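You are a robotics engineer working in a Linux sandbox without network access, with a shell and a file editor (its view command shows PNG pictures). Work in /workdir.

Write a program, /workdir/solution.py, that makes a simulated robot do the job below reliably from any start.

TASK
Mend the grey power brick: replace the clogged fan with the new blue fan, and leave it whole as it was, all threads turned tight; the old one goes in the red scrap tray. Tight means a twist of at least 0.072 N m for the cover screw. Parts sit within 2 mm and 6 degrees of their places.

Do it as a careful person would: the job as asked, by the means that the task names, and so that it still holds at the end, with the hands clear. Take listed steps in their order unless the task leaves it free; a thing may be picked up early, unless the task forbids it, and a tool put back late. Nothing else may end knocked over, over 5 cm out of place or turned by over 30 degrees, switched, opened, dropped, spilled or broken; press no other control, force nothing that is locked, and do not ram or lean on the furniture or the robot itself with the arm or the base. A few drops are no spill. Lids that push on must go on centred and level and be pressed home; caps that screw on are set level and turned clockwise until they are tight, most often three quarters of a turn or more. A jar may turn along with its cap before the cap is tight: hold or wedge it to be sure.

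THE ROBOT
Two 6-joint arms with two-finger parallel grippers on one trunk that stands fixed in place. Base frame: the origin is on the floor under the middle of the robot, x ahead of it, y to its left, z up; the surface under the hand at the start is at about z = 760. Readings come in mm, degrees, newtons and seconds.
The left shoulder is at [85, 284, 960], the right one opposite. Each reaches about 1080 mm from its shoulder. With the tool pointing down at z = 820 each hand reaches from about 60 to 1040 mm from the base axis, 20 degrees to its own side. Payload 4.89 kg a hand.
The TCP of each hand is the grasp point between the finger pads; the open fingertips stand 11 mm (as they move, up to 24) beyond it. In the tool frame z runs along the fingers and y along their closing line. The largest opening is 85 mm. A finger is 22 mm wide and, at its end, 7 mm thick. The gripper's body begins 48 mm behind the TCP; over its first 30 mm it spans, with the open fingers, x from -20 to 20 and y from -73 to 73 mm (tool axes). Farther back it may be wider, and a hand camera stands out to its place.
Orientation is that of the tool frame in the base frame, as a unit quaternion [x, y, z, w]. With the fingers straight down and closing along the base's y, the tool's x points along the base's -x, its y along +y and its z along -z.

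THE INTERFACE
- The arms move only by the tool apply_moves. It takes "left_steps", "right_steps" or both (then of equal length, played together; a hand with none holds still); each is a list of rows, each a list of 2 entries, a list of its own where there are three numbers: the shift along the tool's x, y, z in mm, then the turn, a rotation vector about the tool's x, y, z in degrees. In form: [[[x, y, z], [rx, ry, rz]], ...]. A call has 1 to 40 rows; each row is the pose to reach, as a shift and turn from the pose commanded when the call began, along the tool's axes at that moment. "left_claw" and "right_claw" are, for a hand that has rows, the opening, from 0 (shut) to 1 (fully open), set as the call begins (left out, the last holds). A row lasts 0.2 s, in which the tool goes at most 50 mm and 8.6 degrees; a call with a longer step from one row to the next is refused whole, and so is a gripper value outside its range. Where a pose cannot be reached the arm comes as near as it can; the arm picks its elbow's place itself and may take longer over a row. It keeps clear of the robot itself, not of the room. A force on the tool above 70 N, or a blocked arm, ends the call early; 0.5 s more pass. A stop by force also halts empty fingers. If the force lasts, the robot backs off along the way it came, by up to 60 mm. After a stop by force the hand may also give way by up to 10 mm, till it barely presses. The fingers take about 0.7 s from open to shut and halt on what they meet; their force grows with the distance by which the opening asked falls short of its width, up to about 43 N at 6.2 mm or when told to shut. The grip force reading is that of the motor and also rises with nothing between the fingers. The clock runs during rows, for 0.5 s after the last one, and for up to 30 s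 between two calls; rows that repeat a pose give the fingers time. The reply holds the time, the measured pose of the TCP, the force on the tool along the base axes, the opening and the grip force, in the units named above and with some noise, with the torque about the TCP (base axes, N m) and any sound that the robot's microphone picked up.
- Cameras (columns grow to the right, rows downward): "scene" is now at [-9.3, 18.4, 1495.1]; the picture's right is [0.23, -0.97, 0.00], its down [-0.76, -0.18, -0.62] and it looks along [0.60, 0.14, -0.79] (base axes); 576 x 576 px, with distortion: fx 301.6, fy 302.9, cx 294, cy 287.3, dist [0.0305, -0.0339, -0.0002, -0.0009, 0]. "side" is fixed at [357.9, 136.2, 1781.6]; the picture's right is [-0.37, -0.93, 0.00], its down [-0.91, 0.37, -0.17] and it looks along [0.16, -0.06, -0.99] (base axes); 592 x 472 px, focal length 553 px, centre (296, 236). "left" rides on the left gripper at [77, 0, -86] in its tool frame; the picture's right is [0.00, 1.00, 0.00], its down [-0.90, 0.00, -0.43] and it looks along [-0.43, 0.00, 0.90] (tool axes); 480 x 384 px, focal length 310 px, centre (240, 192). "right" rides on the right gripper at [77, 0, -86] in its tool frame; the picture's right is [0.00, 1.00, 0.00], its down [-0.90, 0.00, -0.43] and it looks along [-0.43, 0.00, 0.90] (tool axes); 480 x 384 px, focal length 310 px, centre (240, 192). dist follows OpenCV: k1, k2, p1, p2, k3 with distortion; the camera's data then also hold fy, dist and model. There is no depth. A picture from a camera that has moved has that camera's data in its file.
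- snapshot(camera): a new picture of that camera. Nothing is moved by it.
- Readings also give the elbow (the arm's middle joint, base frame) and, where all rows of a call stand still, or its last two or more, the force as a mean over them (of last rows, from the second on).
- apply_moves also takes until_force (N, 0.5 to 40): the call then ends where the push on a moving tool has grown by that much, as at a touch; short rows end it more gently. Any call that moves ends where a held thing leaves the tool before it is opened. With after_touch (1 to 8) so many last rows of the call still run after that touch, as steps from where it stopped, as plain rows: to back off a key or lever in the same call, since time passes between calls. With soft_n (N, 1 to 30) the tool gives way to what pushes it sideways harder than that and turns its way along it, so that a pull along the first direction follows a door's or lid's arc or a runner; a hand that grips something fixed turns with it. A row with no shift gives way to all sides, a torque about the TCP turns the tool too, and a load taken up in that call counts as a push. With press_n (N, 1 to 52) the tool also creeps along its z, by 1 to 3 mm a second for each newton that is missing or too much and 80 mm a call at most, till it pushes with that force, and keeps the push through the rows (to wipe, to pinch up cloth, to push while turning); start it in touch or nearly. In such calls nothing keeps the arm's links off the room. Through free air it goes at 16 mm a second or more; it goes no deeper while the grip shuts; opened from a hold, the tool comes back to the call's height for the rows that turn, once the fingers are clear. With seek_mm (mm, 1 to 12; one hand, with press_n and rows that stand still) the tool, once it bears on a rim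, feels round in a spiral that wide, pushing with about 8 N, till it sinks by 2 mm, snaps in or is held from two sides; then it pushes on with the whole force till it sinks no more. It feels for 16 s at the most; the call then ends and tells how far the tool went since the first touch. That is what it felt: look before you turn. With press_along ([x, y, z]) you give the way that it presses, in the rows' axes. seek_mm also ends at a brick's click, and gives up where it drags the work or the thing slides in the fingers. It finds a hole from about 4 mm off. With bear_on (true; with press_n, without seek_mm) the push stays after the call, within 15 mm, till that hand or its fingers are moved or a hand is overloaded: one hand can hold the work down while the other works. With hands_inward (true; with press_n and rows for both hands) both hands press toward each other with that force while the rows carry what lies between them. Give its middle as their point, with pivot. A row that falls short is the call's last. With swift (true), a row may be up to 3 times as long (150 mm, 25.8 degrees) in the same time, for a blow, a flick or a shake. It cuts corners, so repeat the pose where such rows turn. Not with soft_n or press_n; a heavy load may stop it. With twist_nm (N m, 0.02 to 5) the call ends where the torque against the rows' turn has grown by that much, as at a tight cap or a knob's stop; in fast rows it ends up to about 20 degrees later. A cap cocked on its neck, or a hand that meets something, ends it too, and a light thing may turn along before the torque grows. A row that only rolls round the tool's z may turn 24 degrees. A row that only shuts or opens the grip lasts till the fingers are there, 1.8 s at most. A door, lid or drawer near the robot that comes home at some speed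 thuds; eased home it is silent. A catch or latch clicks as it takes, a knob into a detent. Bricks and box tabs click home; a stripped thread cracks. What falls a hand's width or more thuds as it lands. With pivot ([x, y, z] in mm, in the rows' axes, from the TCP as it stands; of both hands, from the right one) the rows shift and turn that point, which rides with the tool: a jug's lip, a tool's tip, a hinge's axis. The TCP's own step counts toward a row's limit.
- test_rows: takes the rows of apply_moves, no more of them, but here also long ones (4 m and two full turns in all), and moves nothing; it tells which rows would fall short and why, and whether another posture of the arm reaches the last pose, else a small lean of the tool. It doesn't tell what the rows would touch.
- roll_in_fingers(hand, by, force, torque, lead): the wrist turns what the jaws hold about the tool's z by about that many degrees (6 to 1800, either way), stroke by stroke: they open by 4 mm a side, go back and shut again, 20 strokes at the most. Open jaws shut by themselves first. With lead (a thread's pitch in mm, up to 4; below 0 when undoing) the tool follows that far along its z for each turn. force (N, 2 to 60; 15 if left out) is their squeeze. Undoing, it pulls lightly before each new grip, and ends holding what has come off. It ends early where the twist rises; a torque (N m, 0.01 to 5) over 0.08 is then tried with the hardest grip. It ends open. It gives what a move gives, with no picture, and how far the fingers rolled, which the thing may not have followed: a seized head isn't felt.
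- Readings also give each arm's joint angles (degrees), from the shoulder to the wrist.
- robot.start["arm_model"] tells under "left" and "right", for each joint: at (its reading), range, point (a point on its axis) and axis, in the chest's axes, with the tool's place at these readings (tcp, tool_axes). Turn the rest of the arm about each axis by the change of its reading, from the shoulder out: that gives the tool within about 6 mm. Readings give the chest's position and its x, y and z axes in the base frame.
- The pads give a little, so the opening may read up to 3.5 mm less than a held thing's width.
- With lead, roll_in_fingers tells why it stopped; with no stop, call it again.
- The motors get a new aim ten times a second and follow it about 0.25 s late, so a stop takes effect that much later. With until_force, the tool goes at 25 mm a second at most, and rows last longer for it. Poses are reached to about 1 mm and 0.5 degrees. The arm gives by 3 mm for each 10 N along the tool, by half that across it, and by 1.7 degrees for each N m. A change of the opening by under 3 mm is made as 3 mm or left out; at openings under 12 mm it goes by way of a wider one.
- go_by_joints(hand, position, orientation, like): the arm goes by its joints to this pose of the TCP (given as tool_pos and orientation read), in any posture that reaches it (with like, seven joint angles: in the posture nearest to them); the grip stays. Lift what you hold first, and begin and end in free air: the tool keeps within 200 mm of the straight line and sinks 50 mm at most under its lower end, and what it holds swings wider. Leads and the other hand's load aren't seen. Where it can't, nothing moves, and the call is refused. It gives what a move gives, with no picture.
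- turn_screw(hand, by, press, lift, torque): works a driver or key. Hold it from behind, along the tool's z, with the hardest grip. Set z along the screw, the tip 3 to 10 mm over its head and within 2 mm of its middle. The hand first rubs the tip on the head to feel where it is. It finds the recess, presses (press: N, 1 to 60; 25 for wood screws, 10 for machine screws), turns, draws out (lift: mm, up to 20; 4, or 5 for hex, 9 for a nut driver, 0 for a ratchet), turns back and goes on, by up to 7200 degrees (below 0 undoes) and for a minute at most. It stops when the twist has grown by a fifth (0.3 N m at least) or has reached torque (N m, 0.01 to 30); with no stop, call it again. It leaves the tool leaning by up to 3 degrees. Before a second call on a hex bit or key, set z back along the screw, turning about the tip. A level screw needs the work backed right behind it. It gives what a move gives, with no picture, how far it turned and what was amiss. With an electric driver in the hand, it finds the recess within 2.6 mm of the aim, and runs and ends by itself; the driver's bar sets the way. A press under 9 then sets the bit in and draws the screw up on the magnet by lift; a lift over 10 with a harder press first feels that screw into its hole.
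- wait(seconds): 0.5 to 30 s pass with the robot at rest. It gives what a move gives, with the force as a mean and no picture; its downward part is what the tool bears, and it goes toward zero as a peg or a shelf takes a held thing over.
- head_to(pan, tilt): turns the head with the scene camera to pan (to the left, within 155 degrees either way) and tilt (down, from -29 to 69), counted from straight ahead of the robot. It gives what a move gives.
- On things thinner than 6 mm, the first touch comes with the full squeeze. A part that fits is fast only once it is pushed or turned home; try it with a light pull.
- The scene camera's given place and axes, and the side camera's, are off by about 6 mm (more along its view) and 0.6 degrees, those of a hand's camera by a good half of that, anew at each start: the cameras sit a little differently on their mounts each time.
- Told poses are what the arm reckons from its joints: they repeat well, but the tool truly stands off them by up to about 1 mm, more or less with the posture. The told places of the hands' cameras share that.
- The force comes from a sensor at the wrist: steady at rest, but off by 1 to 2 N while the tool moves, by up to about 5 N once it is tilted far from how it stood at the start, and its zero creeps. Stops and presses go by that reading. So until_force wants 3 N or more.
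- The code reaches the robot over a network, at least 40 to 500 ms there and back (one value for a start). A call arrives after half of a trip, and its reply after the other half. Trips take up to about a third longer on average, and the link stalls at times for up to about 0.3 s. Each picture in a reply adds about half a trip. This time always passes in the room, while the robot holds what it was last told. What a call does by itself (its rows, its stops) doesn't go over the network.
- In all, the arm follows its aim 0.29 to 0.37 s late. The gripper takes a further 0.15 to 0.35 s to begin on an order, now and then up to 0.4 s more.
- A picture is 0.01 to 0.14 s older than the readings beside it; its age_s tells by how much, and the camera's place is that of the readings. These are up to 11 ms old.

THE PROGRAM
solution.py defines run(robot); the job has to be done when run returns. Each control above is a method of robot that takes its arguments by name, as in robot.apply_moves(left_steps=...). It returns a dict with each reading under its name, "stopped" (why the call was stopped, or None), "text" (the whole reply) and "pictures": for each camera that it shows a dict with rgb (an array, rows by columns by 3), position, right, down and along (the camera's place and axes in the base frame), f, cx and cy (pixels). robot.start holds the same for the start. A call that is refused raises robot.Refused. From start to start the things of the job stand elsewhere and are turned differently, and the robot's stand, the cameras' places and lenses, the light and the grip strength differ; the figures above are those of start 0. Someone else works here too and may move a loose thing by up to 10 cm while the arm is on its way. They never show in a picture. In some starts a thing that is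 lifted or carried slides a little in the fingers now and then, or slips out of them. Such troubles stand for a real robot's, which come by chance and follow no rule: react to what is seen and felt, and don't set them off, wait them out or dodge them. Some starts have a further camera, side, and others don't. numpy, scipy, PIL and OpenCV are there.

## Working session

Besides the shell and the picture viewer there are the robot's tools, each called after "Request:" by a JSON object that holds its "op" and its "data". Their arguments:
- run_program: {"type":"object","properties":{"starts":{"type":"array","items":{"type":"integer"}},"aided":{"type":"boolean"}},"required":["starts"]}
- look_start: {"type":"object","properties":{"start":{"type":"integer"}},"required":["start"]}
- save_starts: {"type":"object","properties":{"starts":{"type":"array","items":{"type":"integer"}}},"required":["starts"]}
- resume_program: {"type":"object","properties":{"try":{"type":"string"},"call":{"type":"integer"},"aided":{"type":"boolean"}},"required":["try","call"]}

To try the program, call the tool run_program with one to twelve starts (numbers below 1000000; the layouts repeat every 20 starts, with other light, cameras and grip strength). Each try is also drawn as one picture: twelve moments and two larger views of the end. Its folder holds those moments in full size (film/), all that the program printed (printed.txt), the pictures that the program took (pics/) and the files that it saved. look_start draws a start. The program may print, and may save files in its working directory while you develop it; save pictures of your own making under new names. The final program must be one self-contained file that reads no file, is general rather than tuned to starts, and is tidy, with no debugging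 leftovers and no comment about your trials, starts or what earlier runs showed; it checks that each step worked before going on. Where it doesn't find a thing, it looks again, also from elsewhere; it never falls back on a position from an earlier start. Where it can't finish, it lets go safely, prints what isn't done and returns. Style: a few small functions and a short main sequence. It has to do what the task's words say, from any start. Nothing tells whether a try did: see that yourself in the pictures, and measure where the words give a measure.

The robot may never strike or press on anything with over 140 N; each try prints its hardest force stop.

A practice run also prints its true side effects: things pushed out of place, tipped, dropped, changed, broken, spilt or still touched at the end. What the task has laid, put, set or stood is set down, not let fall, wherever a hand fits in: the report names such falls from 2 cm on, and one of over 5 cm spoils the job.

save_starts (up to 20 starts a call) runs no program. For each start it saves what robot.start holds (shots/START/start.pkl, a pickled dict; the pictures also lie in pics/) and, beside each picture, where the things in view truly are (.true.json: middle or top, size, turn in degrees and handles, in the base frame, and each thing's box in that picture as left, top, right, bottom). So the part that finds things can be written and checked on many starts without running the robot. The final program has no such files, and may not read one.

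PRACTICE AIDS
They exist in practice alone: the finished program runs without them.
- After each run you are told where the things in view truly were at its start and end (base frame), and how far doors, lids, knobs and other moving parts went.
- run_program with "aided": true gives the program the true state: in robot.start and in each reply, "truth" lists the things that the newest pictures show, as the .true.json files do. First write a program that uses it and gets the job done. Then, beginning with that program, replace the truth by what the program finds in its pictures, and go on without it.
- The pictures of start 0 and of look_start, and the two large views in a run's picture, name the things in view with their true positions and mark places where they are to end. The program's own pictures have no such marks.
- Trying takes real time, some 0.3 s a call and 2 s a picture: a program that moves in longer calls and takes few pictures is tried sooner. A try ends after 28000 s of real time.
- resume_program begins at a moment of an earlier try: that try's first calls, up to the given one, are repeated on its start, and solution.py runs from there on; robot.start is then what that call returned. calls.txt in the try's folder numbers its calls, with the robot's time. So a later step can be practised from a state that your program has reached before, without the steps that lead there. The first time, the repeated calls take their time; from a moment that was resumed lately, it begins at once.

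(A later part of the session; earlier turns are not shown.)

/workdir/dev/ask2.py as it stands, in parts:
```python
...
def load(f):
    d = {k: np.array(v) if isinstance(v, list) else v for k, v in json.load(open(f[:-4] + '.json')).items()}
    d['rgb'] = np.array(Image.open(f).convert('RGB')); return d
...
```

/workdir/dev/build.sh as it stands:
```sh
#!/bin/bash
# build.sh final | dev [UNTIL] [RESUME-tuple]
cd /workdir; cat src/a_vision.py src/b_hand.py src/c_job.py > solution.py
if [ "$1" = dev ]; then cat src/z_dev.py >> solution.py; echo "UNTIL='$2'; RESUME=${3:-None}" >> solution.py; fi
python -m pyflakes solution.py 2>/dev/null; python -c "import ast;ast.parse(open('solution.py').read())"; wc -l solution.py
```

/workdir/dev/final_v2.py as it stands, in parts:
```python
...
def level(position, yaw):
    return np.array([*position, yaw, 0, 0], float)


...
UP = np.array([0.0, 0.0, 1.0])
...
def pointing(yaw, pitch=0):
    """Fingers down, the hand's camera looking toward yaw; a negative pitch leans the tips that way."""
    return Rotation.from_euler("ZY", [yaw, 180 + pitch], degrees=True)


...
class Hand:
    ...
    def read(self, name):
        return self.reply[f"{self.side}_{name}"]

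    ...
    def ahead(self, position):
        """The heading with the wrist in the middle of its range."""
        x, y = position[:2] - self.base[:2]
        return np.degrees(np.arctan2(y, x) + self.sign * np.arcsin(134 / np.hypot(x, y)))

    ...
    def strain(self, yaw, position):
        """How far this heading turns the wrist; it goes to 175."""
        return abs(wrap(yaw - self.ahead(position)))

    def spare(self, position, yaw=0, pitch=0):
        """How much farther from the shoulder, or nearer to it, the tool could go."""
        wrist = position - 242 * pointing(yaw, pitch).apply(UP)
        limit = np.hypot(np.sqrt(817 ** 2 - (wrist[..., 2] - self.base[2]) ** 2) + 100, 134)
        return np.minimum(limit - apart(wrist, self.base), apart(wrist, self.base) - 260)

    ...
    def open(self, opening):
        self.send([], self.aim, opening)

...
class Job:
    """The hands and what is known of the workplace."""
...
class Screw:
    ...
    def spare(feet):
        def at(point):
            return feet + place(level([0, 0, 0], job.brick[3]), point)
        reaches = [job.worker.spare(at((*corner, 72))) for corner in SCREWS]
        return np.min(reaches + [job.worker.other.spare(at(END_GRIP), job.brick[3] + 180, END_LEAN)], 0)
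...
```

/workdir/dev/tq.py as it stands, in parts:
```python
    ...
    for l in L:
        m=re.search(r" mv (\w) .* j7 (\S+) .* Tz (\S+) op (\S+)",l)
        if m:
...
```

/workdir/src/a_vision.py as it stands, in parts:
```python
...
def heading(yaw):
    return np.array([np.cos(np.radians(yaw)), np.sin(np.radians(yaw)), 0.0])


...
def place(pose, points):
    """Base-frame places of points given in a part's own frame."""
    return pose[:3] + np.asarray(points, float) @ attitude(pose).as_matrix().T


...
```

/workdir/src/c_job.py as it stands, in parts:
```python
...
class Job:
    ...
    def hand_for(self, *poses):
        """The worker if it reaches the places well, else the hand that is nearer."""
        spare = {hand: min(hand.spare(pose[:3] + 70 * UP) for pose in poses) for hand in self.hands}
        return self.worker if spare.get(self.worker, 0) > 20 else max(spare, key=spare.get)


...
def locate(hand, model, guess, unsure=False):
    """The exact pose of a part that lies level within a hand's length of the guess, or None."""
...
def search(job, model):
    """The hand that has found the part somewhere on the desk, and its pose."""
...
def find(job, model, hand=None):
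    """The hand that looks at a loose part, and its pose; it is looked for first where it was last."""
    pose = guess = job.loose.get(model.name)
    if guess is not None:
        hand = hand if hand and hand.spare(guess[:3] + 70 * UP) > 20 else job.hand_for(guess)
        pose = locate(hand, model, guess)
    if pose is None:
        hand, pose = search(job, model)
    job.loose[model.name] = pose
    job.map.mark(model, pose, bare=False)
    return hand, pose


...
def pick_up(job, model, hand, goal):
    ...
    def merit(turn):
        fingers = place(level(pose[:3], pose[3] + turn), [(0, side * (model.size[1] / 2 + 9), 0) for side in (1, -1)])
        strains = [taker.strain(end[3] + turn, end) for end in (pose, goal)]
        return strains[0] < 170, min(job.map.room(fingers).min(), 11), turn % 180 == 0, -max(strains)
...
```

Request:
{"op": "run_program", "data": {"starts": [4010,4031,4052,4073,4094,4115,4136,4157,4178,4199]}}

```text
start 4010: the program ran to its end; ended at 846 s after 360 calls; force stops 0; side effects: none; picture: runs/070_start4010/film.png
truly, at the start (base frame, mm): grey power brick middle [669.0, 67.0, 777.0], turned -150.0 degrees; new blue fan middle [777.0, 273.0, 765.0], turned -29.0 degrees; brick cover middle [669.0, 67.0, 797.0], turned -150.0 degrees; cover screw middle [725.0, 123.0, 799.0], turned -150.0 degrees; cover screw middle [745.0, 88.0, 799.0], turned -150.0 degrees; cover screw middle [593.0, 47.0, 799.0], turned -150.0 degrees; cover screw middle [614.0, 12.0, 799.0], turned -150.0 degrees; scrap top [399.0, -59.0, 764.0], turned -104.0 degrees; cleaning cloth middle [588.0, -308.0, 761.0], its own corners [[576.0, -194.0, 761.0], [477.0, -317.0, 761.0], [598.0, -417.0, 761.0], [697.0, -294.0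, 761.0]], 100% lying open; cross screwdriver middle [543.0, 88.0, 775.0], turned -139.0 degrees; red scrap tray middle [399.0, -59.0, 771.0], turned -104.0 degrees; pen middle [682.0, -400.0, 765.0], turned -127.0 degrees; laptop power button middle [761.0, -126.0, 769.0], slid to -0.0 (shut 0.0, open 2.0); stapler arm middle [784.0, -418.0, 801.0], turned to -0.0 degrees (shut 0.0, open 9.0)
truly, at the end (base frame, mm): grey power brick middle [672.0, 69.0, 777.0], turned -151.0 degrees; new blue fan middle [641.0, 51.0, 795.0], turned -151.0 degrees; brick cover middle [672.0, 68.0, 797.0], turned -151.0 degrees; cover screw middle [729.0, 123.0, 799.0], turned 55.0 degrees; cover screw middle [748.0, 88.0, 799.0], turned 44.0 degrees; cover screw middle [596.0, 50.0, 799.0], turned 37.0 degrees; cover screw middle [615.0, 15.0, 799.0], turned 57.0 degrees; clogged fan middle [396.0, -59.0, 769.0], turned 164.0 degrees; scrap top [399.0, -59.0, 764.0], turned -104.0 degrees; cross screwdriver middle [543.0, 88.0, 775.0], turned -139.0 degrees; parts dish middle [937.0, 138.0, 770.0], turned -135.0 degrees; laptop power button middle [761.0, -126.0, 769.0], slid to -0.0 (shut 0.0, open 2.0); laptop middle [920.0, -57.0, 768.0], turned 177.0 degrees; laptop lid middle [913.0, -202.0, 881.0], turned to 108.1 degrees (shut 0.0, open 125.0); kitchen scale tare button middle [473.0, -791.0, 719.0], slid to -0.0 (shut 0.0, open 2.0)
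truly, parts that move: laptop power button slides from 0 (shut) to 2 (open) mm: -0 at the start, -0 to -0 on the way, -0 at the end; stapler arm turns from 0 (shut) to 9 (open) degrees: -0 at the start, -0 to -0 on the way, -0 at the end; kitchen scale tare button slides from 0 (shut) to 2 (open) mm: -0 at the start, -0 to -0 on the way, -0 at the end; laptop lid turns from 0 (shut) to 125 (open) degrees: 108.1 at the start, 108.1 to 108.1 on the way, 108.1 at the end

start 4031: the program ran to its end; ended at 844 s after 339 calls; force stops 0; side effects: none; picture: runs/070_start4031/film.png
truly, at the start (base frame, mm): grey power brick middle [786.0, 51.0, 777.0], turned -145.0 degrees; new blue fan middle [643.0, -73.0, 765.0], turned -79.0 degrees; brick cover middle [786.0, 51.0, 797.0], turned -145.0 degrees; cover screw middle [860.0, 78.0, 799.0], turned -145.0 degrees; cover screw middle [712.0, 25.0, 799.0], turned -145.0 degrees; cover screw middle [735.0, -8.0, 799.0], turned -145.0 degrees; scrap top [523.0, -165.0, 764.0], turned -169.0 degrees; red scrap tray middle [523.0, -165.0, 771.0], turned -169.0 degrees; laptop power button middle [796.0, -232.0, 769.0], slid to -0.0 (shut 0.0, open 2.0); cleaning cloth middle [623.0, -414.0, 761.0], its own corners [[611.0, -300.0, 761.0], [513.0, -423.0, 761.0], [634.0, -523.0, 761.0], [732.0, -400.0, 761.0]], 100% lying open; laptop lid middle [948.0, -308.0, 881.0], turned to 108.1 degrees (shut 0.0, open 125.0); cross screwdriver middle [596.0, 59.0, 775.0], turned -127.0 degrees; pen middle [718.0, -505.0, 765.0], turned -127.0 degrees; laptop middle [956.0, -162.0, 768.0], turned 177.0 degrees; stapler arm middle [820.0, -524.0, 801.0], turned to -0.0 degrees (shut 0.0, open 9.0);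 stapler middle [820.0, -523.0, 776.0], turned -123.0 degrees
truly, at the end (base frame, mm): grey power brick middle [786.0, 52.0, 777.0], turned -148.0 degrees; new blue fan middle [756.0, 34.0, 795.0], turned -148.0 degrees; brick cover middle [786.0, 52.0, 797.0], turned -148.0 degrees; cover screw middle [840.0, 109.0, 799.0], turned 56.0 degrees; cover screw middle [861.0, 75.0, 799.0], turned 65.0 degrees; cover screw middle [711.0, 29.0, 799.0], turned 55.0 degrees; cover screw middle [732.0, -5.0, 799.0], turned 60.0 degrees; clogged fan middle [524.0, -163.0, 769.0], turned 102.0 degrees; scrap top [523.0, -165.0, 764.0], turned -169.0 degrees; parts dish middle [972.0, 32.0, 770.0], turned -135.0 degrees; cross screwdriver middle [596.0, 59.0, 775.0], turned -127.0 degrees; laptop middle [956.0, -162.0, 768.0], turned 177.0 degrees; laptop power button middle [796.0, -232.0, 769.0], slid to -0.0 (shut 0.0, open 2.0); laptop lid middle [948.0, -308.0, 881.0], turned to 108.1 degrees (shut 0.0, open 125.0)
truly, parts that move: laptop power button slides from 0 (shut) to 2 (open) mm: -0 at the start, -0 to -0 on the way, -0 at the end; laptop lid turns from 0 (shut) to 125 (open) degrees: 108.1 at the start, 108.1 to 108.1 on the way, 108.1 at the end; stapler arm turns from 0 (shut) to 9 (open) degrees: -0 at the start, -0 to -0 on the way, -0 at the end; blower rotor turns from 0 (shut) to 360 (open) degrees: -0 at the start, -0 to -0 on the way, -0 at the end

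start 4052: the program ran to its end; ended at 870 s after 357 calls; force stops 0; side effects: none; picture: runs/070_start4052/film.png
truly, at the start (base frame, mm): grey power brick middle [783.0, 151.0, 777.0], turned -141.0 degrees; new blue fan middle [615.0, 32.0, 765.0], turned -89.0 degrees; brick cover middle [783.0, 151.0, 797.0], turned -141.0 degrees; cover screw middle [829.0, 215.0, 799.0], turned -141.0 degrees; cover screw middle [855.0, 184.0, 799.0], turned -141.0 degrees; cover screw middle [712.0, 119.0, 799.0], turned -141.0 degrees; cover screw middle [737.0, 88.0, 799.0], turned -141.0 degrees; scrap top [458.0, -114.0, 764.0], turned 171.0 degrees; red scrap tray middle [458.0, -114.0, 771.0], turned 171.0 degrees; cross screwdriver middle [606.0, 129.0, 775.0], turned -142.0 degrees; cleaning cloth middle [623.0, -343.0, 761.0], its own corners [[611.0, -229.0, 761.0], [513.0, -352.0, 761.0], [634.0, -452.0, 761.0], [732.0, -330.0, 761.0]], 100% lying open
truly, at the end (base frame, mm): grey power brick middle [783.0, 147.0, 777.0], turned -142.0 degrees; new blue fan middle [756.0, 125.0, 795.0], turned -142.0 degrees; brick cover middle [783.0, 147.0, 797.0], turned -142.0 degrees; cover screw middle [831.0, 210.0, 799.0], turned 50.0 degrees; cover screw middle [855.0, 179.0, 799.0], turned 31.0 degrees; cover screw middle [711.0, 116.0, 799.0], turned 44.0 degrees; cover screw middle [736.0, 85.0, 799.0], turned 41.0 degrees; clogged fan middle [458.0, -116.0, 769.0], turned 84.0 degrees; scrap top [458.0, -114.0, 764.0], turned 171.0 degrees; parts dish middle [972.0, 103.0, 770.0], turned -135.0 degrees; cross screwdriver middle [606.0, 129.0, 775.0], turned -142.0 degrees; laptop middle [956.0, -92.0, 768.0], turned 177.0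 degrees; base cover middle [1218.0, 170.0, 800.0], turned -138.0 degrees
truly, parts that move: laptop lid turns from 0 (shut) to 125 (open) degrees: 108.1 at the start, 108.1 to 108.1 on the way, 108.1 at the end; laptop power button slides from 0 (shut) to 2 (open) mm: -0 at the start, -0 to -0 on the way, -0 at the end; blower rotor turns from 0 (shut) to 360 (open) degrees: -0 at the start, -0 to -0 on the way, -0 at the end; stapler arm turns from 0 (shut) to 9 (open) degrees: -0 at the start, -0 to -0 on the way, -0 at the end

start 4073: the program ran to its end; ended at 992 s after 419 calls; force stops 0; side effects: none; picture: runs/070_start4073/film.png
truly, at the start (base frame, mm): grey power brick middle [850.0, 194.0, 777.0], turned -100.0 degrees; new blue fan middle [879.0, -49.0, 765.0], turned 88.0 degrees; brick cover middle [850.0, 194.0, 797.0], turned -100.0 degrees; cover screw middle [843.0, 272.0, 799.0], turned -100.0 degrees; cover screw middle [883.0, 265.0, 799.0], turned -100.0 degrees; cover screw middle [816.0, 122.0, 799.0], turned -100.0 degrees; scrap top [790.0, -270.0, 764.0], turned -96.0 degrees; red scrap tray middle [790.0, -270.0, 771.0], turned -96.0 degrees; cross screwdriver middle [783.0, -57.0, 775.0], turned -110.0 degrees
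truly, at the end (base frame, mm): grey power brick middle [852.0, 191.0, 777.0], turned -102.0 degrees; new blue fan middle [844.0, 156.0, 795.0], turned -102.0 degrees; brick cover middle [852.0, 191.0, 797.0], turned -102.0 degrees; cover screw middle [849.0, 269.0, 799.0], turned 116.0 degrees; cover screw middle [888.0, 261.0, 799.0], turned 96.0 degrees; cover screw middle [816.0, 121.0, 799.0], turned 86.0 degrees; cover screw middle [855.0, 112.0, 799.0], turned 89.0 degrees; clogged fan middle [782.0, -270.0, 769.0], turned 174.0 degrees; scrap top [790.0, -270.0, 764.0], turned -96.0 degrees; parts dish middle [1015.0, 260.0, 770.0], turned -90.0 degrees; laptop middle [1141.0, 111.0, 768.0], turned -138.0 degrees; base cover middle [1141.0, 481.0, 800.0], turned -94.0 degrees; cross screwdriver middle [783.0, -57.0, 775.0], turned -110.0 degrees; yellow cloth middle [847.0, 586.0, 774.0], its own corners [[859.0, 657.0, 761.0], [808.0, 590.0, 761.0], [843.0, 458.0, 761.0], [931.0, 655.0, 761.0]], 26% lying open; power brick middle [1141.0, 475.0, 780.0], turned -94.0 degrees
truly, parts that move: laptop lid turns from 0 (shut) to 125 (open) degrees: 108.1 at the start, 108.1 to 108.1 on the way, 108.1 at the end; blower rotor turns from 0 (shut) to 360 (open) degrees: -0 at the start, -0 to -0 on the way, -0 at the end; laptop power button slides from 0 (shut) to 2 (open) mm: -0 at the start, -0 to -0 on the way, -0 at the end

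start 4094: the program ran to its end; ended at 895 s after 370 calls; force stops 0; side effects: none; picture: runs/070_start4094/film.png
truly, at the start (base frame, mm): grey power brick middle [706.0, 53.0, 777.0], turned -138.0 degrees; new blue fan middle [579.0, -47.0, 765.0], turned 113.0 degrees; brick cover middle [706.0, 53.0, 797.0], turned -138.0 degrees; cover screw middle [750.0, 118.0, 799.0], turned -138.0 degrees; cover screw middle [776.0, 88.0, 799.0], turned -138.0 degrees; cover screw middle [636.0, 18.0, 799.0], turned -138.0 degrees; cover screw middle [662.0, -12.0, 799.0], turned -138.0 degrees; scrap top [438.0, -80.0, 764.0], turned 125.0 degrees; red scrap tray middle [438.0, -80.0, 771.0], turned 125.0 degrees; cleaning cloth middle [623.0, -343.0, 761.0], its own corners [[611.0, -229.0, 761.0], [513.0, -352.0, 761.0], [633.0, -453.0, 761.0], [732.0, -330.0, 761.0]], 100% lying open; laptop power button middle [796.0, -161.0, 769.0], slid to -0.0 (shut 0.0, open 2.0); cross screwdriver middle [623.0, 115.0, 775.0], turned -149.0 degrees; pen middle [718.0, -435.0, 765.0], turned -127.0 degrees; laptop lid middle [948.0, -237.0, 881.0], turned to 108.1 degrees (shut 0.0, open 125.0); stapler arm middle [819.0, -454.0, 801.0], turned to -0.0 degrees (shut 0.0, open 9.0)
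truly, at the end (base frame, mm): grey power brick middle [705.0, 55.0, 777.0], turned -140.0 degrees; new blue fan middle [678.0, 32.0, 795.0], turned -140.0 degrees; brick cover middle [706.0, 55.0, 797.0], turned -140.0 degrees; cover screw middle [750.0, 119.0, 799.0], turned 49.0 degrees; cover screw middle [776.0, 89.0, 799.0], turned 48.0 degrees; cover screw middle [634.0, 21.0, 799.0], turned 99.0 degrees; cover screw middle [660.0, -10.0, 799.0], turned 68.0 degrees; clogged fan middle [437.0, -78.0, 769.0], turned -146.0 degrees; scrap top [438.0, -80.0, 764.0], turned 125.0 degrees; cross screwdriver middle [623.0, 115.0, 775.0], turned -149.0 degrees; parts dish middle [972.0, 103.0, 770.0], turned -135.0 degrees; laptop power button middle [796.0, -161.0, 769.0], slid to -0.0 (shut 0.0, open 2.0); laptop middle [956.0, -92.0, 768.0], turned 177.0 degrees; laptop lid middle [948.0, -237.0, 881.0], turned to 108.1 degrees (shut 0.0, open 125.0)
truly, parts that move: laptop power button slides from 0 (shut) to 2 (open) mm: -0 at the start, -0 to -0 on the way, -0 at the end; laptop lid turns from 0 (shut) to 125 (open) degrees: 108.1 at the start, 108.1 to 108.1 on the way, 108.1 at the end; stapler arm turns from 0 (shut) to 9 (open) degrees: -0 at the start, -0 to -0 on the way, -0 at the end; blower rotor turns from 0 (shut) to 360 (open) degrees: -0 at the start, -0 to -0 on the way, -0 at the end

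start 4115: the program ran to its end; ended at 932 s after 382 calls; force stops 0; side effects: none; picture: runs/070_start4115/film.png
truly, at the start (base frame, mm): grey power brick middle [624.0, 100.0, 777.0], turned -140.0 degrees; new blue fan middle [454.0, 133.0, 765.0], turned -141.0 degrees; brick cover middle [624.0, 100.0, 797.0], turned -140.0 degrees; cover screw middle [669.0, 164.0, 799.0], turned -140.0 degrees; cover screw middle [695.0, 134.0, 799.0], turned -140.0 degrees; cover screw middle [553.0, 67.0, 799.0], turned -140.0 degrees; cover screw middle [578.0, 36.0, 799.0], turned -140.0 degrees; scrap top [379.0, 28.0, 764.0], turned -143.0 degrees; cross screwdriver middle [607.0, 219.0, 775.0], turned -148.0 degrees; cleaning cloth middle [588.0, -237.0, 761.0], its own corners [[576.0, -123.0, 761.0], [477.0, -246.0, 761.0], [598.0, -346.0, 761.0], [697.0, -224.0, 761.0]], 100% lying open; laptop lid middle [913.0, -131.0, 881.0], turned to 108.1 degrees (shut 0.0, open 125.0); laptop power button middle [761.0, -55.0, 769.0], slid to -0.0 (shut 0.0, open 2.0); pen middle [682.0, -329.0, 765.0], turned -127.0 degrees; stapler arm middle [784.0, -348.0, 801.0], turned to -0.0 degrees (shut 0.0, open 9.0); stapler middle [785.0, -346.0, 776.0], turned -123.0 degrees; red scrap tray middle [379.0, 28.0, 771.0], turned -143.0 degrees
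truly, at the end (base frame, mm): grey power brick middle [618.0, 101.0, 777.0], turned -141.0 degrees; new blue fan middle [591.0, 79.0, 795.0], turned -141.0 degrees; brick cover middle [618.0, 102.0, 797.0], turned -141.0 degrees; cover screw middle [665.0, 165.0, 799.0], turned 57.0 degrees; cover screw middle [690.0, 134.0, 799.0], turned 49.0 degrees; cover screw middle [546.0, 69.0, 799.0], turned 56.0 degrees; cover screw middle [572.0, 38.0, 799.0], turned 61.0 degrees; clogged fan middle [380.0, 29.0, 769.0], turned 128.0 degrees; scrap top [379.0, 28.0, 764.0], turned -143.0 degrees; cross screwdriver middle [607.0, 219.0, 775.0], turned -148.0 degrees; laptop power button middle [761.0, -55.0, 769.0], slid to -0.0 (shut 0.0, open 2.0); laptop middle [920.0, 14.0, 768.0], turned 177.0 degrees; parts dish middle [937.0, 209.0, 770.0], turned -135.0 degrees; laptop lid middle [913.0, -131.0, 881.0], turned to 108.1 degrees (shut 0.0, open 125.0); kitchen scale tare button middle [473.0, -720.0, 719.0], slid to -0.0 (shut 0.0, open 2.0); red scrap tray middle [379.0, 28.0, 771.0], turned -143.0 degrees
truly, parts that move: laptop lid turns from 0 (shut) to 125 (open) degrees: 108.1 at the start, 108.1 to 108.1 on the way, 108.1 at the end; laptop power button slides from 0 (shut) to 2 (open) mm: -0 at the start, -0 to -0 on the way, -0 at the end; stapler arm turns from 0 (shut) to 9 (open) degrees: -0 at the start, -0 to -0 on the way, -0 at the end; kitchen scale tare button slides from 0 (shut) to 2 (open) mm: -0 at the start, -0 to -0 on the way, -0 at the end; blower rotor turns from 0 (shut) to 360 (open) degrees: -0 at the start, -0 to -0 on the way, -0 at the end

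start 4136: the program ran to its end; ended at 865 s after 344 calls; force stops 0; side effects: none; picture: runs/070_start4136/film.png
truly, at the start (base frame, mm): grey power brick middle [768.0, 108.0, 777.0], turned -121.0 degrees; new blue fan middle [657.0, -23.0, 765.0], turned 98.0 degrees; brick cover middle [768.0, 108.0, 797.0], turned -121.0 degrees; cover screw middle [711.0, 53.0, 799.0], turned -121.0 degrees; cover screw middle [745.0, 32.0, 799.0], turned -121.0 degrees; scrap top [462.0, -152.0, 764.0], turned -143.0 degrees; red scrap tray middle [462.0, -152.0, 771.0], turned -143.0 degrees; cross screwdriver middle [574.0, 103.0, 775.0], turned -138.0 degrees; cleaning cloth middle [623.0, -343.0, 761.0], its own corners [[611.0, -229.0, 761.0], [513.0, -352.0, 761.0], [633.0, -453.0, 761.0], [732.0, -330.0, 761.0]], 100% lying open; laptop power button middle [796.0, -161.0, 769.0], slid to -0.0 (shut 0.0, open 2.0); pen middle [718.0, -435.0, 765.0], turned -127.0 degrees; laptop lid middle [948.0, -237.0, 881.0], turned to 108.1 degrees (shut 0.0, open 125.0); stapler arm middle [819.0, -454.0, 801.0], turned to -0.0 degrees (shut 0.0, open 9.0)
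truly, at the end (base frame, mm): grey power brick middle [771.0, 110.0, 777.0], turned -122.0 degrees; new blue fan middle [753.0, 80.0, 795.0], turned -122.0 degrees; brick cover middle [771.0, 110.0, 797.0], turned -122.0 degrees; cover screw middle [794.0, 185.0, 799.0], turned 86.0 degrees; cover screw middle [828.0, 163.0, 799.0], turned 82.0 degrees; cover screw middle [714.0, 56.0, 799.0], turned 79.0 degrees; cover screw middle [748.0, 35.0, 799.0], turned 91.0 degrees; clogged fan middle [461.0, -150.0, 769.0], turned 125.0 degrees; scrap top [462.0, -152.0, 764.0], turned -143.0 degrees; parts dish middle [972.0, 103.0, 770.0], turned -135.0 degrees; cross screwdriver middle [574.0, 103.0, 775.0], turned -138.0 degrees; laptop middle [956.0, -92.0, 768.0], turned 177.0 degrees
truly, parts that move: laptop power button slides from 0 (shut) to 2 (open) mm: -0 at the start, -0 to -0 on the way, -0 at the end; laptop lid turns from 0 (shut) to 125 (open) degrees: 108.1 at the start, 108.1 to 108.1 on the way, 108.1 at the end; stapler arm turns from 0 (shut) to 9 (open) degrees: -0 at the start, -0 to -0 on the way, -0 at the end

start 4157: the program ran to its end; ended at 571 s after 235 calls; force stops 0; side effects: none; picture: runs/070_start4157/film.png
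truly, at the start (base frame, mm): grey power brick middle [885.0, 120.0, 777.0], turned -90.0 degrees; new blue fan middle [888.0, -78.0, 765.0], turned -66.0 degrees; brick cover middle [885.0, 120.0, 797.0], turned -90.0 degrees; cover screw middle [905.0, 196.0, 799.0], turned -90.0 degrees; scrap top [790.0, -194.0, 764.0], turned 65.0 degrees; red scrap tray middle [790.0, -194.0, 771.0], turned 65.0 degrees; cross screwdriver middle [782.0, 7.0, 775.0], turned -93.0 degrees
truly, at the end (base frame, mm): grey power brick middle [862.0, 126.0, 777.0], turned -89.0 degrees; new blue fan middle [888.0, -78.0, 765.0], turned -66.0 degrees; brick cover middle [794.0, 284.0, 770.0], turned -119.0 degrees; air hood middle [776.0, 457.0, 765.0], turned -89.0 degrees; cover screw middle [812.0, 360.0, 773.0], turned 85.0 degrees; cover screw middle [847.0, 341.0, 773.0], turned 89.0 degrees; cover screw middle [739.0, 227.0, 773.0], turned 79.0 degrees; cover screw middle [774.0, 207.0, 773.0], turned 90.0 degrees; clogged fan middle [795.0, 160.0, 765.0], turned -89.0 degrees; scrap top [790.0, -194.0, 764.0], turned 65.0 degrees; cross screwdriver middle [782.0, 7.0, 775.0], turned -93.0 degrees; red scrap tray middle [790.0, -194.0, 771.0], turned 65.0 degrees; parts dish middle [1015.0, 260.0, 770.0], turned -90.0 degrees
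truly, parts that move: stapler arm turns from 0 (shut) to 9 (open) degrees: -0 at the start, -0 to -0 on the way, -0 at the end; laptop lid turns from 0 (shut) to 125 (open) degrees: 108.1 at the start, 108.1 to 108.1 on the way, 108.1 at the end; laptop power button slides from 0 (shut) to 2 (open) mm: -0 at the start, -0 to -0 on the way, -0 at the end
Stopped because the right arm is blocked. Not done: scrap old fan, fit new fan, close up, tighten screws, put brick back

start 4178: the program ran to its end; ended at 864 s after 353 calls; force stops 0; side effects: none; picture: runs/070_start4178/film.png
truly, at the start (base frame, mm): grey power brick middle [796.0, 149.0, 777.0], turned -156.0 degrees; new blue fan middle [655.0, 54.0, 765.0], turned 150.0 degrees; brick cover middle [796.0, 149.0, 797.0], turned -156.0 degrees; cover screw middle [718.0, 136.0, 799.0], turned -156.0 degrees; cover screw middle [735.0, 100.0, 799.0], turned -156.0 degrees; scrap top [528.0, -102.0, 764.0], turned 146.0 degrees; laptop power button middle [796.0, -161.0, 769.0], slid to -0.0 (shut 0.0, open 2.0); cleaning cloth middle [623.0, -343.0, 761.0], its own corners [[611.0, -229.0, 761.0], [513.0, -352.0, 761.0], [633.0, -453.0, 761.0], [732.0, -330.0, 761.0]], 100% lying open; red scrap tray middle [528.0, -102.0, 771.0], turned 146.0 degrees; laptop lid middle [948.0, -237.0, 881.0], turned to 108.1 degrees (shut 0.0, open 125.0); pen middle [718.0, -435.0, 765.0], turned -127.0 degrees; stapler arm middle [819.0, -454.0, 801.0], turned to -0.0 degrees (shut 0.0, open 9.0); laptop middle [956.0, -92.0, 768.0], turned 177.0 degrees; stapler middle [820.0, -453.0, 776.0], turned -123.0 degrees; cross screwdriver middle [607.0, 113.0, 775.0], turned -134.0 degrees
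truly, at the end (base frame, mm): grey power brick middle [798.0, 151.0, 777.0], turned -155.0 degrees; new blue fan middle [767.0, 137.0, 795.0], turned -156.0 degrees; brick cover middle [798.0, 151.0, 797.0], turned -155.0 degrees; cover screw middle [859.0, 201.0, 799.0], turned 51.0 degrees; cover screw middle [876.0, 165.0, 799.0], turned 40.0 degrees; cover screw middle [721.0, 138.0, 799.0], turned 40.0 degrees; cover screw middle [738.0, 102.0, 799.0], turned 50.0 degrees; clogged fan middle [528.0, -100.0, 769.0], turned 55.0 degrees; scrap top [528.0, -102.0, 764.0], turned 146.0 degrees; parts dish middle [972.0, 103.0, 770.0], turned -135.0 degrees; cross screwdriver middle [607.0, 113.0, 775.0], turned -134.0 degrees; laptop middle [956.0, -92.0, 768.0], turned 177.0 degrees; base cover middle [1218.0, 170.0, 800.0], turned -139.0 degrees; laptop lid middle [948.0, -237.0, 881.0], turned to 108.1 degrees (shut 0.0, open 125.0); power brick middle [1214.0, 166.0, 780.0], turned -139.0 degrees
truly, parts that move: laptop power button slides from 0 (shut) to 2 (open) mm: -0 at the start, -0 to -0 on the way, -0 at the end; laptop lid turns from 0 (shut) to 125 (open) degrees: 108.1 at the start, 108.1 to 108.1 on the way, 108.1 at the end; stapler arm turns from 0 (shut) to 9 (open) degrees: -0 at the start, -0 to -0 on the way, -0 at the end; blower rotor turns from 0 (shut) to 360 (open) degrees: -0 at the start, -0 to -0 on the way, -0 at the end

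start 4199: the program ran to its end; ended at 1118 s after 434 calls; force stops 0; side effects: none; picture: runs/070_start4199/film.png
truly, at the start (base frame, mm): grey power brick middle [361.0, 653.0, 777.0], turned -81.0 degrees; new blue fan middle [435.0, 496.0, 765.0], turned 174.0 degrees; brick cover middle [361.0, 653.0, 797.0], turned -81.0 degrees; cover screw middle [354.0, 575.0, 799.0], turned -81.0 degrees; cover screw middle [393.0, 581.0, 799.0], turned -81.0 degrees; scrap top [337.0, 194.0, 764.0], turned -59.0 degrees; cross screwdriver middle [277.0, 411.0, 775.0], turned -88.0 degrees; cleaning cloth middle [633.0, 98.0, 761.0], its own corners [[544.0, 170.0, 761.0], [561.0, 13.0, 761.0], [718.0, 28.0, 761.0], [701.0, 184.0, 761.0]], 100% lying open; pen middle [765.0, 100.0, 765.0], turned -82.0 degrees; parts dish middle [565.0, 660.0, 770.0], turned -90.0 degrees; red scrap tray middle [337.0, 194.0, 771.0], turned -59.0 degrees; laptop power button middle [627.0, 349.0, 769.0], slid to -0.0 (shut 0.0, open 2.0); stapler arm middle [850.0, 158.0, 801.0], turned to -0.0 degrees (shut 0.0, open 9.0); stapler middle [850.0, 160.0, 776.0], turned -78.0 degrees; laptop middle [691.0, 511.0, 768.0], turned -138.0 degrees; laptop lid middle [788.0, 403.0, 881.0], turned to 108.1 degrees (shut 0.0, open 125.0)
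truly, at the end (base frame, mm): grey power brick middle [361.0, 653.0, 777.0], turned -81.0 degrees; new blue fan middle [367.0, 618.0, 795.0], turned -81.0 degrees; brick cover middle [361.0, 653.0, 797.0], turned -81.0 degrees; cover screw middle [329.0, 724.0, 799.0], turned 124.0 degrees; cover screw middle [369.0, 731.0, 799.0], turned 130.0 degrees; cover screw middle [354.0, 574.0, 799.0], turned 148.0 degrees; cover screw middle [394.0, 581.0, 799.0], turned 110.0 degrees; clogged fan middle [336.0, 194.0, 769.0], turned -150.0 degrees; scrap top [337.0, 194.0, 764.0], turned -59.0 degrees; parts dish middle [565.0, 660.0, 770.0], turned -90.0 degrees; cross screwdriver middle [277.0, 411.0, 775.0], turned -88.0 degrees; yellow cloth middle [397.0, 986.0, 774.0], its own corners [[409.0, 1057.0, 761.0], [358.0, 990.0, 761.0], [393.0, 858.0, 761.0], [481.0, 1055.0, 761.0]], 26% lying open; laptop middle [691.0, 511.0, 768.0], turned -138.0 degrees
truly, parts that move: laptop power button slides from 0 (shut) to 2 (open) mm: -0 at the start, -0 to -0 on the way, -0 at the end; stapler arm turns from 0 (shut) to 9 (open) degrees: -0 at the start, -0 to -0 on the way, -0 at the end; laptop lid turns from 0 (shut) to 125 (open) degrees: 108.1 at the start, 108.1 to 108.1 on the way, 108.1 at the end; blower rotor turns from 0 (shut) to 360 (open) degrees: -0 at the start, -0 to -0 on the way, -0 at the end
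```

```bash
cd /workdir; md5sum solution.py; tail -22 runs/070_start4157/calls.txt | cut -c1-260; cat runs/070_start4157/printed.txt; ls runs/070_start4157/pics | tail -8
```

```text
44b196fdff45769c9a812601b0e0b91e  solution.py
214 537.9 s snapshot
215 540.4 s apply_moves
216 540.9 s snapshot
217 543.2 s apply_moves
218 543.8 s snapshot
219 546.1 s apply_moves
220 546.6 s snapshot
221 549.0 s apply_moves
222 549.5 s snapshot
223 551.9 s apply_moves
224 552.4 s snapshot
225 554.3 s apply_moves
226 554.9 s snapshot
227 556.6 s apply_moves
228 557.2 s snapshot
229 560.2 s apply_moves
230 560.7 s snapshot
231 563.3 s apply_moves
232 564.8 s apply_moves
233 566.3 s apply_moves
234 568.8 s apply_moves
235 570.8 s apply_moves
Stopped because the right arm is blocked. Not done: scrap old fan, fit new fan, close up, tighten screws, put brick back
270_right.json
270_right.png
272_right.json
272_right.png
274_right.json
274_right.png
276_right.json
276_right.png
```

View /workdir/runs/070_start4157/film.png

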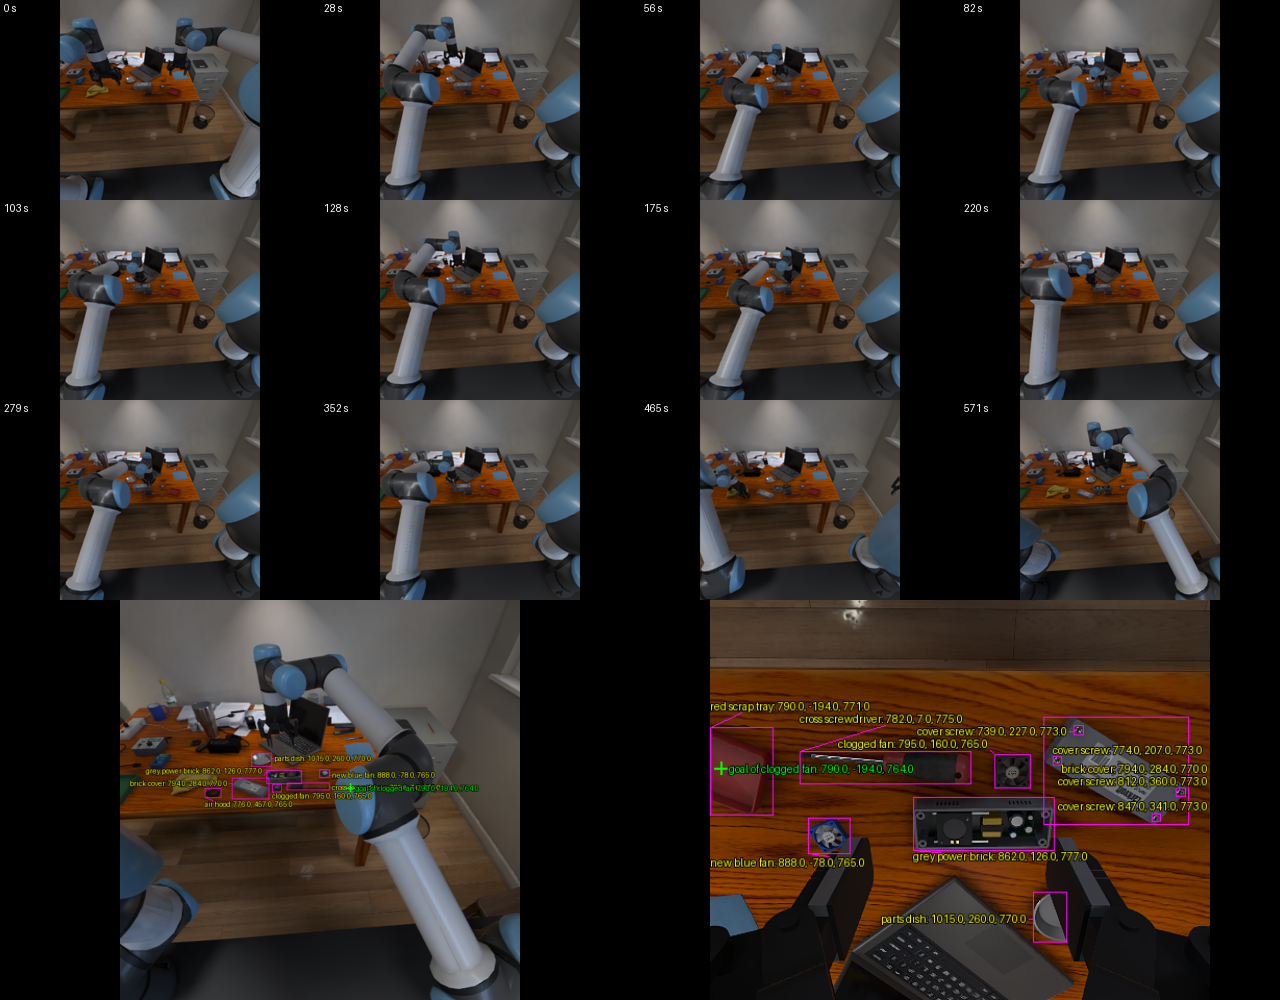

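```bash
cd /workdir && cat > dev/blk.py <<'E'
import pickle,glob,re,types,json
exec(open('/workdir/dev/final_v2.py').read())
np.set_printoptions(precision=1,suppress=True,linewidth=200)
st=pickle.load(open('shots/17/start.pkl','rb')); job=Job(types.SimpleNamespace(start=st)); h=job.hands[1]
print('base',h.base,'range',st['arm_model']['right']['range'])
p=level([795,160,770],-89); print('spare',[round(float(h.spare(p[:3]+z*UP))) for z in (15,70,90)],'ahead',h.ahead(p),'strains',[(t,round(h.strain(-89+t,p)),round(h.strain(65+t,np.array([790,-194.])))) for t in (0,90,180,270)])
for f in sorted(glob.glob('runs/070_start4157/pics/2[567]*_right.json')):
    j=json.load(open(f)); y=np.array(j['right']); yaw=np.degrees(np.arctan2(-y[0],y[1])); 
    tcp=np.array(j['position'])-pointing(yaw).apply([77,0,-86]); print(f[-14:],tcp,round(yaw),'spare',round(float(h.spare(tcp))))
E
python dev/blk.py; for r in 060_start117 061_start222 063_start1342 060_start102; do grep -E 'free_spot \(clog|grip \(right clog' runs/$r/log.txt | sed -E 's/ +/ /g' | cut -c1-130; done; grep -E ' mv r' runs/06[013]*/log.txt | sed -E 's/.* j7 (\S+) .*/\1/' | sort -n | sed -n '1,3p;$p'; grep -E ' mv r' runs/06[013]*/log.txt | awk -F'j7 ' '{split($2,a," "); if (a[1]>140||a[1]<-140) print}' | sed -E 's/ +/ /g; s/runs.//' | cut -c1-110 | head -14
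```

```text
base [  60. -420.  960.] range [[-170.0, 170.0], [-95.0, 112.0], [0.0, 0.0], [2.0, 164.0], [-66.0, 273.0], [-170.0, 170.0], [-175.0, 175.0]]
spare [-12, -19, -22] ahead 30.0491426562357 strains [(0, 119, 58), (90, 29, 148), (180, 61, 122), (270, 151, 32)]
252_right.json [ 768.  -186.  1051.9] -22 spare 111
255_right.json [775.  140.1 836.8] 1 spare 10
257_right.json [ 703.9  132.7 1052.3] 1 spare 7
259_right.json [785.4 126.7 836.2] 1 spare 10
261_right.json [781.3 127.9 857.1] -90 spare 9
263_right.json [777.7 132.2 856.7] 1 spare 9
266_right.json [757.3 158.1 856.4] 90 spare 9
268_right.json [759.7 155.5 857. ] -179 spare 9
270_right.json [721.8 191.6 880.9] 90 spare 9
272_right.json [791.3 106.5 881.8] 91 spare 9
274_right.json [744.6 147.8 931.3] 90 spare 9
276_right.json [786.7 125.4 836.6] 1 spare 10
 423.2 #189 free_spot (clogged fan (left right)) -> [724.69 94.9 769.72 -89.15 0. 0. ]
 471.7 #221 grip (right clogged fan [726.09 95.21 769.72 -88.66 0. 0. ] -88.66) -> True
 440.4 #190 free_spot (clogged fan (left right)) -> [727.06 44.02 770.02 268.57 0. 0. ]
 492.6 #222 grip (right clogged fan [727.98 42.36 770.02 268.98 0. 0. ] 88.98) -> True
 465.8 #190 free_spot (clogged fan (left right)) -> [726.96 46.89 769.92 -91.3 0. 0. ]
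 521.1 #222 grip (right clogged fan [726.87 48.23 769.92 -91.22 0. 0. ] 88.78) -> True
 414.0 #189 free_spot (clogged fan (left right)) -> [726.24 47.96 769.72 -91.62 0. 0. ]
 460.7 #221 grip (right clogged fan [726.86 47.23 769.72 -91.56 0. 0. ] 88.44) -> True
-153.7
-153.3
-152.9
151.5
060_start102/log.txt: 444.2 #209 mv r 5 {'swift': 1} [703.8, 50.2, 855.2] j7 -152.4 F [0.1, -1.0, 0.0] Tz 0.0 
060_start104/log.txt: 475.3 #197 mv r 5 {'swift': 1} [759.4, -73.7, 854.8] j7 -152.9 F [0.1, -0.4, 0.3] Tz 0.0
060_start117/log.txt: 454.2 #209 mv r 5 {'swift': 1} [702.9, 94.5, 855.1] j7 -151.5 F [0.3, 0.3, -0.3] Tz 0.01
061_start201/log.txt: 17.2 #8 mv r 5 {'swift': 1} [587.3, -110.2, 892.8] j7 151.3 F [-1.3, 0.5, -0.2] Tz -0.01
061_start222/log.txt: 474.6 #210 mv r 5 {'swift': 1} [703.2, 40.4, 855.1] j7 -153.3 F [-0.4, -1.0, 0.1] Tz 0.0
063_start1321/log.txt: 14.5 #9 mv r 5 {'swift': 1} [583.0, -109.9, 893.1] j7 151.5 F [0.3, -0.6, -0.3] Tz 0.0 
063_start1342/log.txt: 501.6 #210 mv r 5 {'swift': 1} [700.8, 49.1, 854.9] j7 -152.3 F [0.4, 0.1, 0.6] Tz 0.0 
063_start1384/log.txt: 444.0 #198 mv r 5 {'swift': 1} [763.2, -73.4, 854.8] j7 -153.7 F [-0.3, 0.3, -0.4] Tz 0
```

```bash
cd /workdir && python - <<'E'
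c=open('src/c_job.py').read()
def sub(s,x,y):
    assert s.count(x)==1,x; return s.replace(x,y)
c=sub(c,'''    pose = guess = job.loose.get(model.name)
    if guess is not None:
        hand = hand if hand and hand.spare(guess[:3] + 70 * UP) > 20 else job.hand_for(guess)
        pose = locate(hand, model, guess)
    if pose is None:
        hand, pose = search(job, model)
    job.loose[model.name] = pose
''','''    for _ in range(2):      # it may have come to lie where only the other hand reaches it
        pose = guess = job.loose.get(model.name)
        if guess is not None:
            hand = hand if hand and hand.spare(guess[:3] + 70 * UP) > 20 else job.hand_for(guess)
            pose = locate(hand, model, guess)
        if pose is None:
            hand, pose = search(job, model)
        job.loose[model.name] = pose
        if hand.spare(pose[:3] + 70 * UP) > 10:
            break
''')
c=sub(c,'''        fingers = place(level(pose[:3], pose[3] + turn), [(0, side * (model.size[1] / 2 + 9), 0) for side in (1, -1)])
''','''        fingers = pose[:3] + np.outer((1, -1), heading(pose[3] + turn + 90)) * (model.size[1] / 2 + 9)
''')
open('src/c_job.py','w').write(c)
exec(open('src/a_vision.py').read())
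p=level([1,2,3],33); print(np.allclose(place(level(p[:3],p[3]+90),[(0,s*29,0) for s in (1,-1)]), p[:3]+np.outer((1,-1),heading(p[3]+180))*29))
E
dev/build.sh final; cp solution.py dev/final_v3.py; diff dev/final_v2.py solution.py | grep -c '^[<>]'; md5sum solution.py
```

```text
True
1197 solution.py
19
b2907705435cc8639000ea460797af2a  solution.py
```

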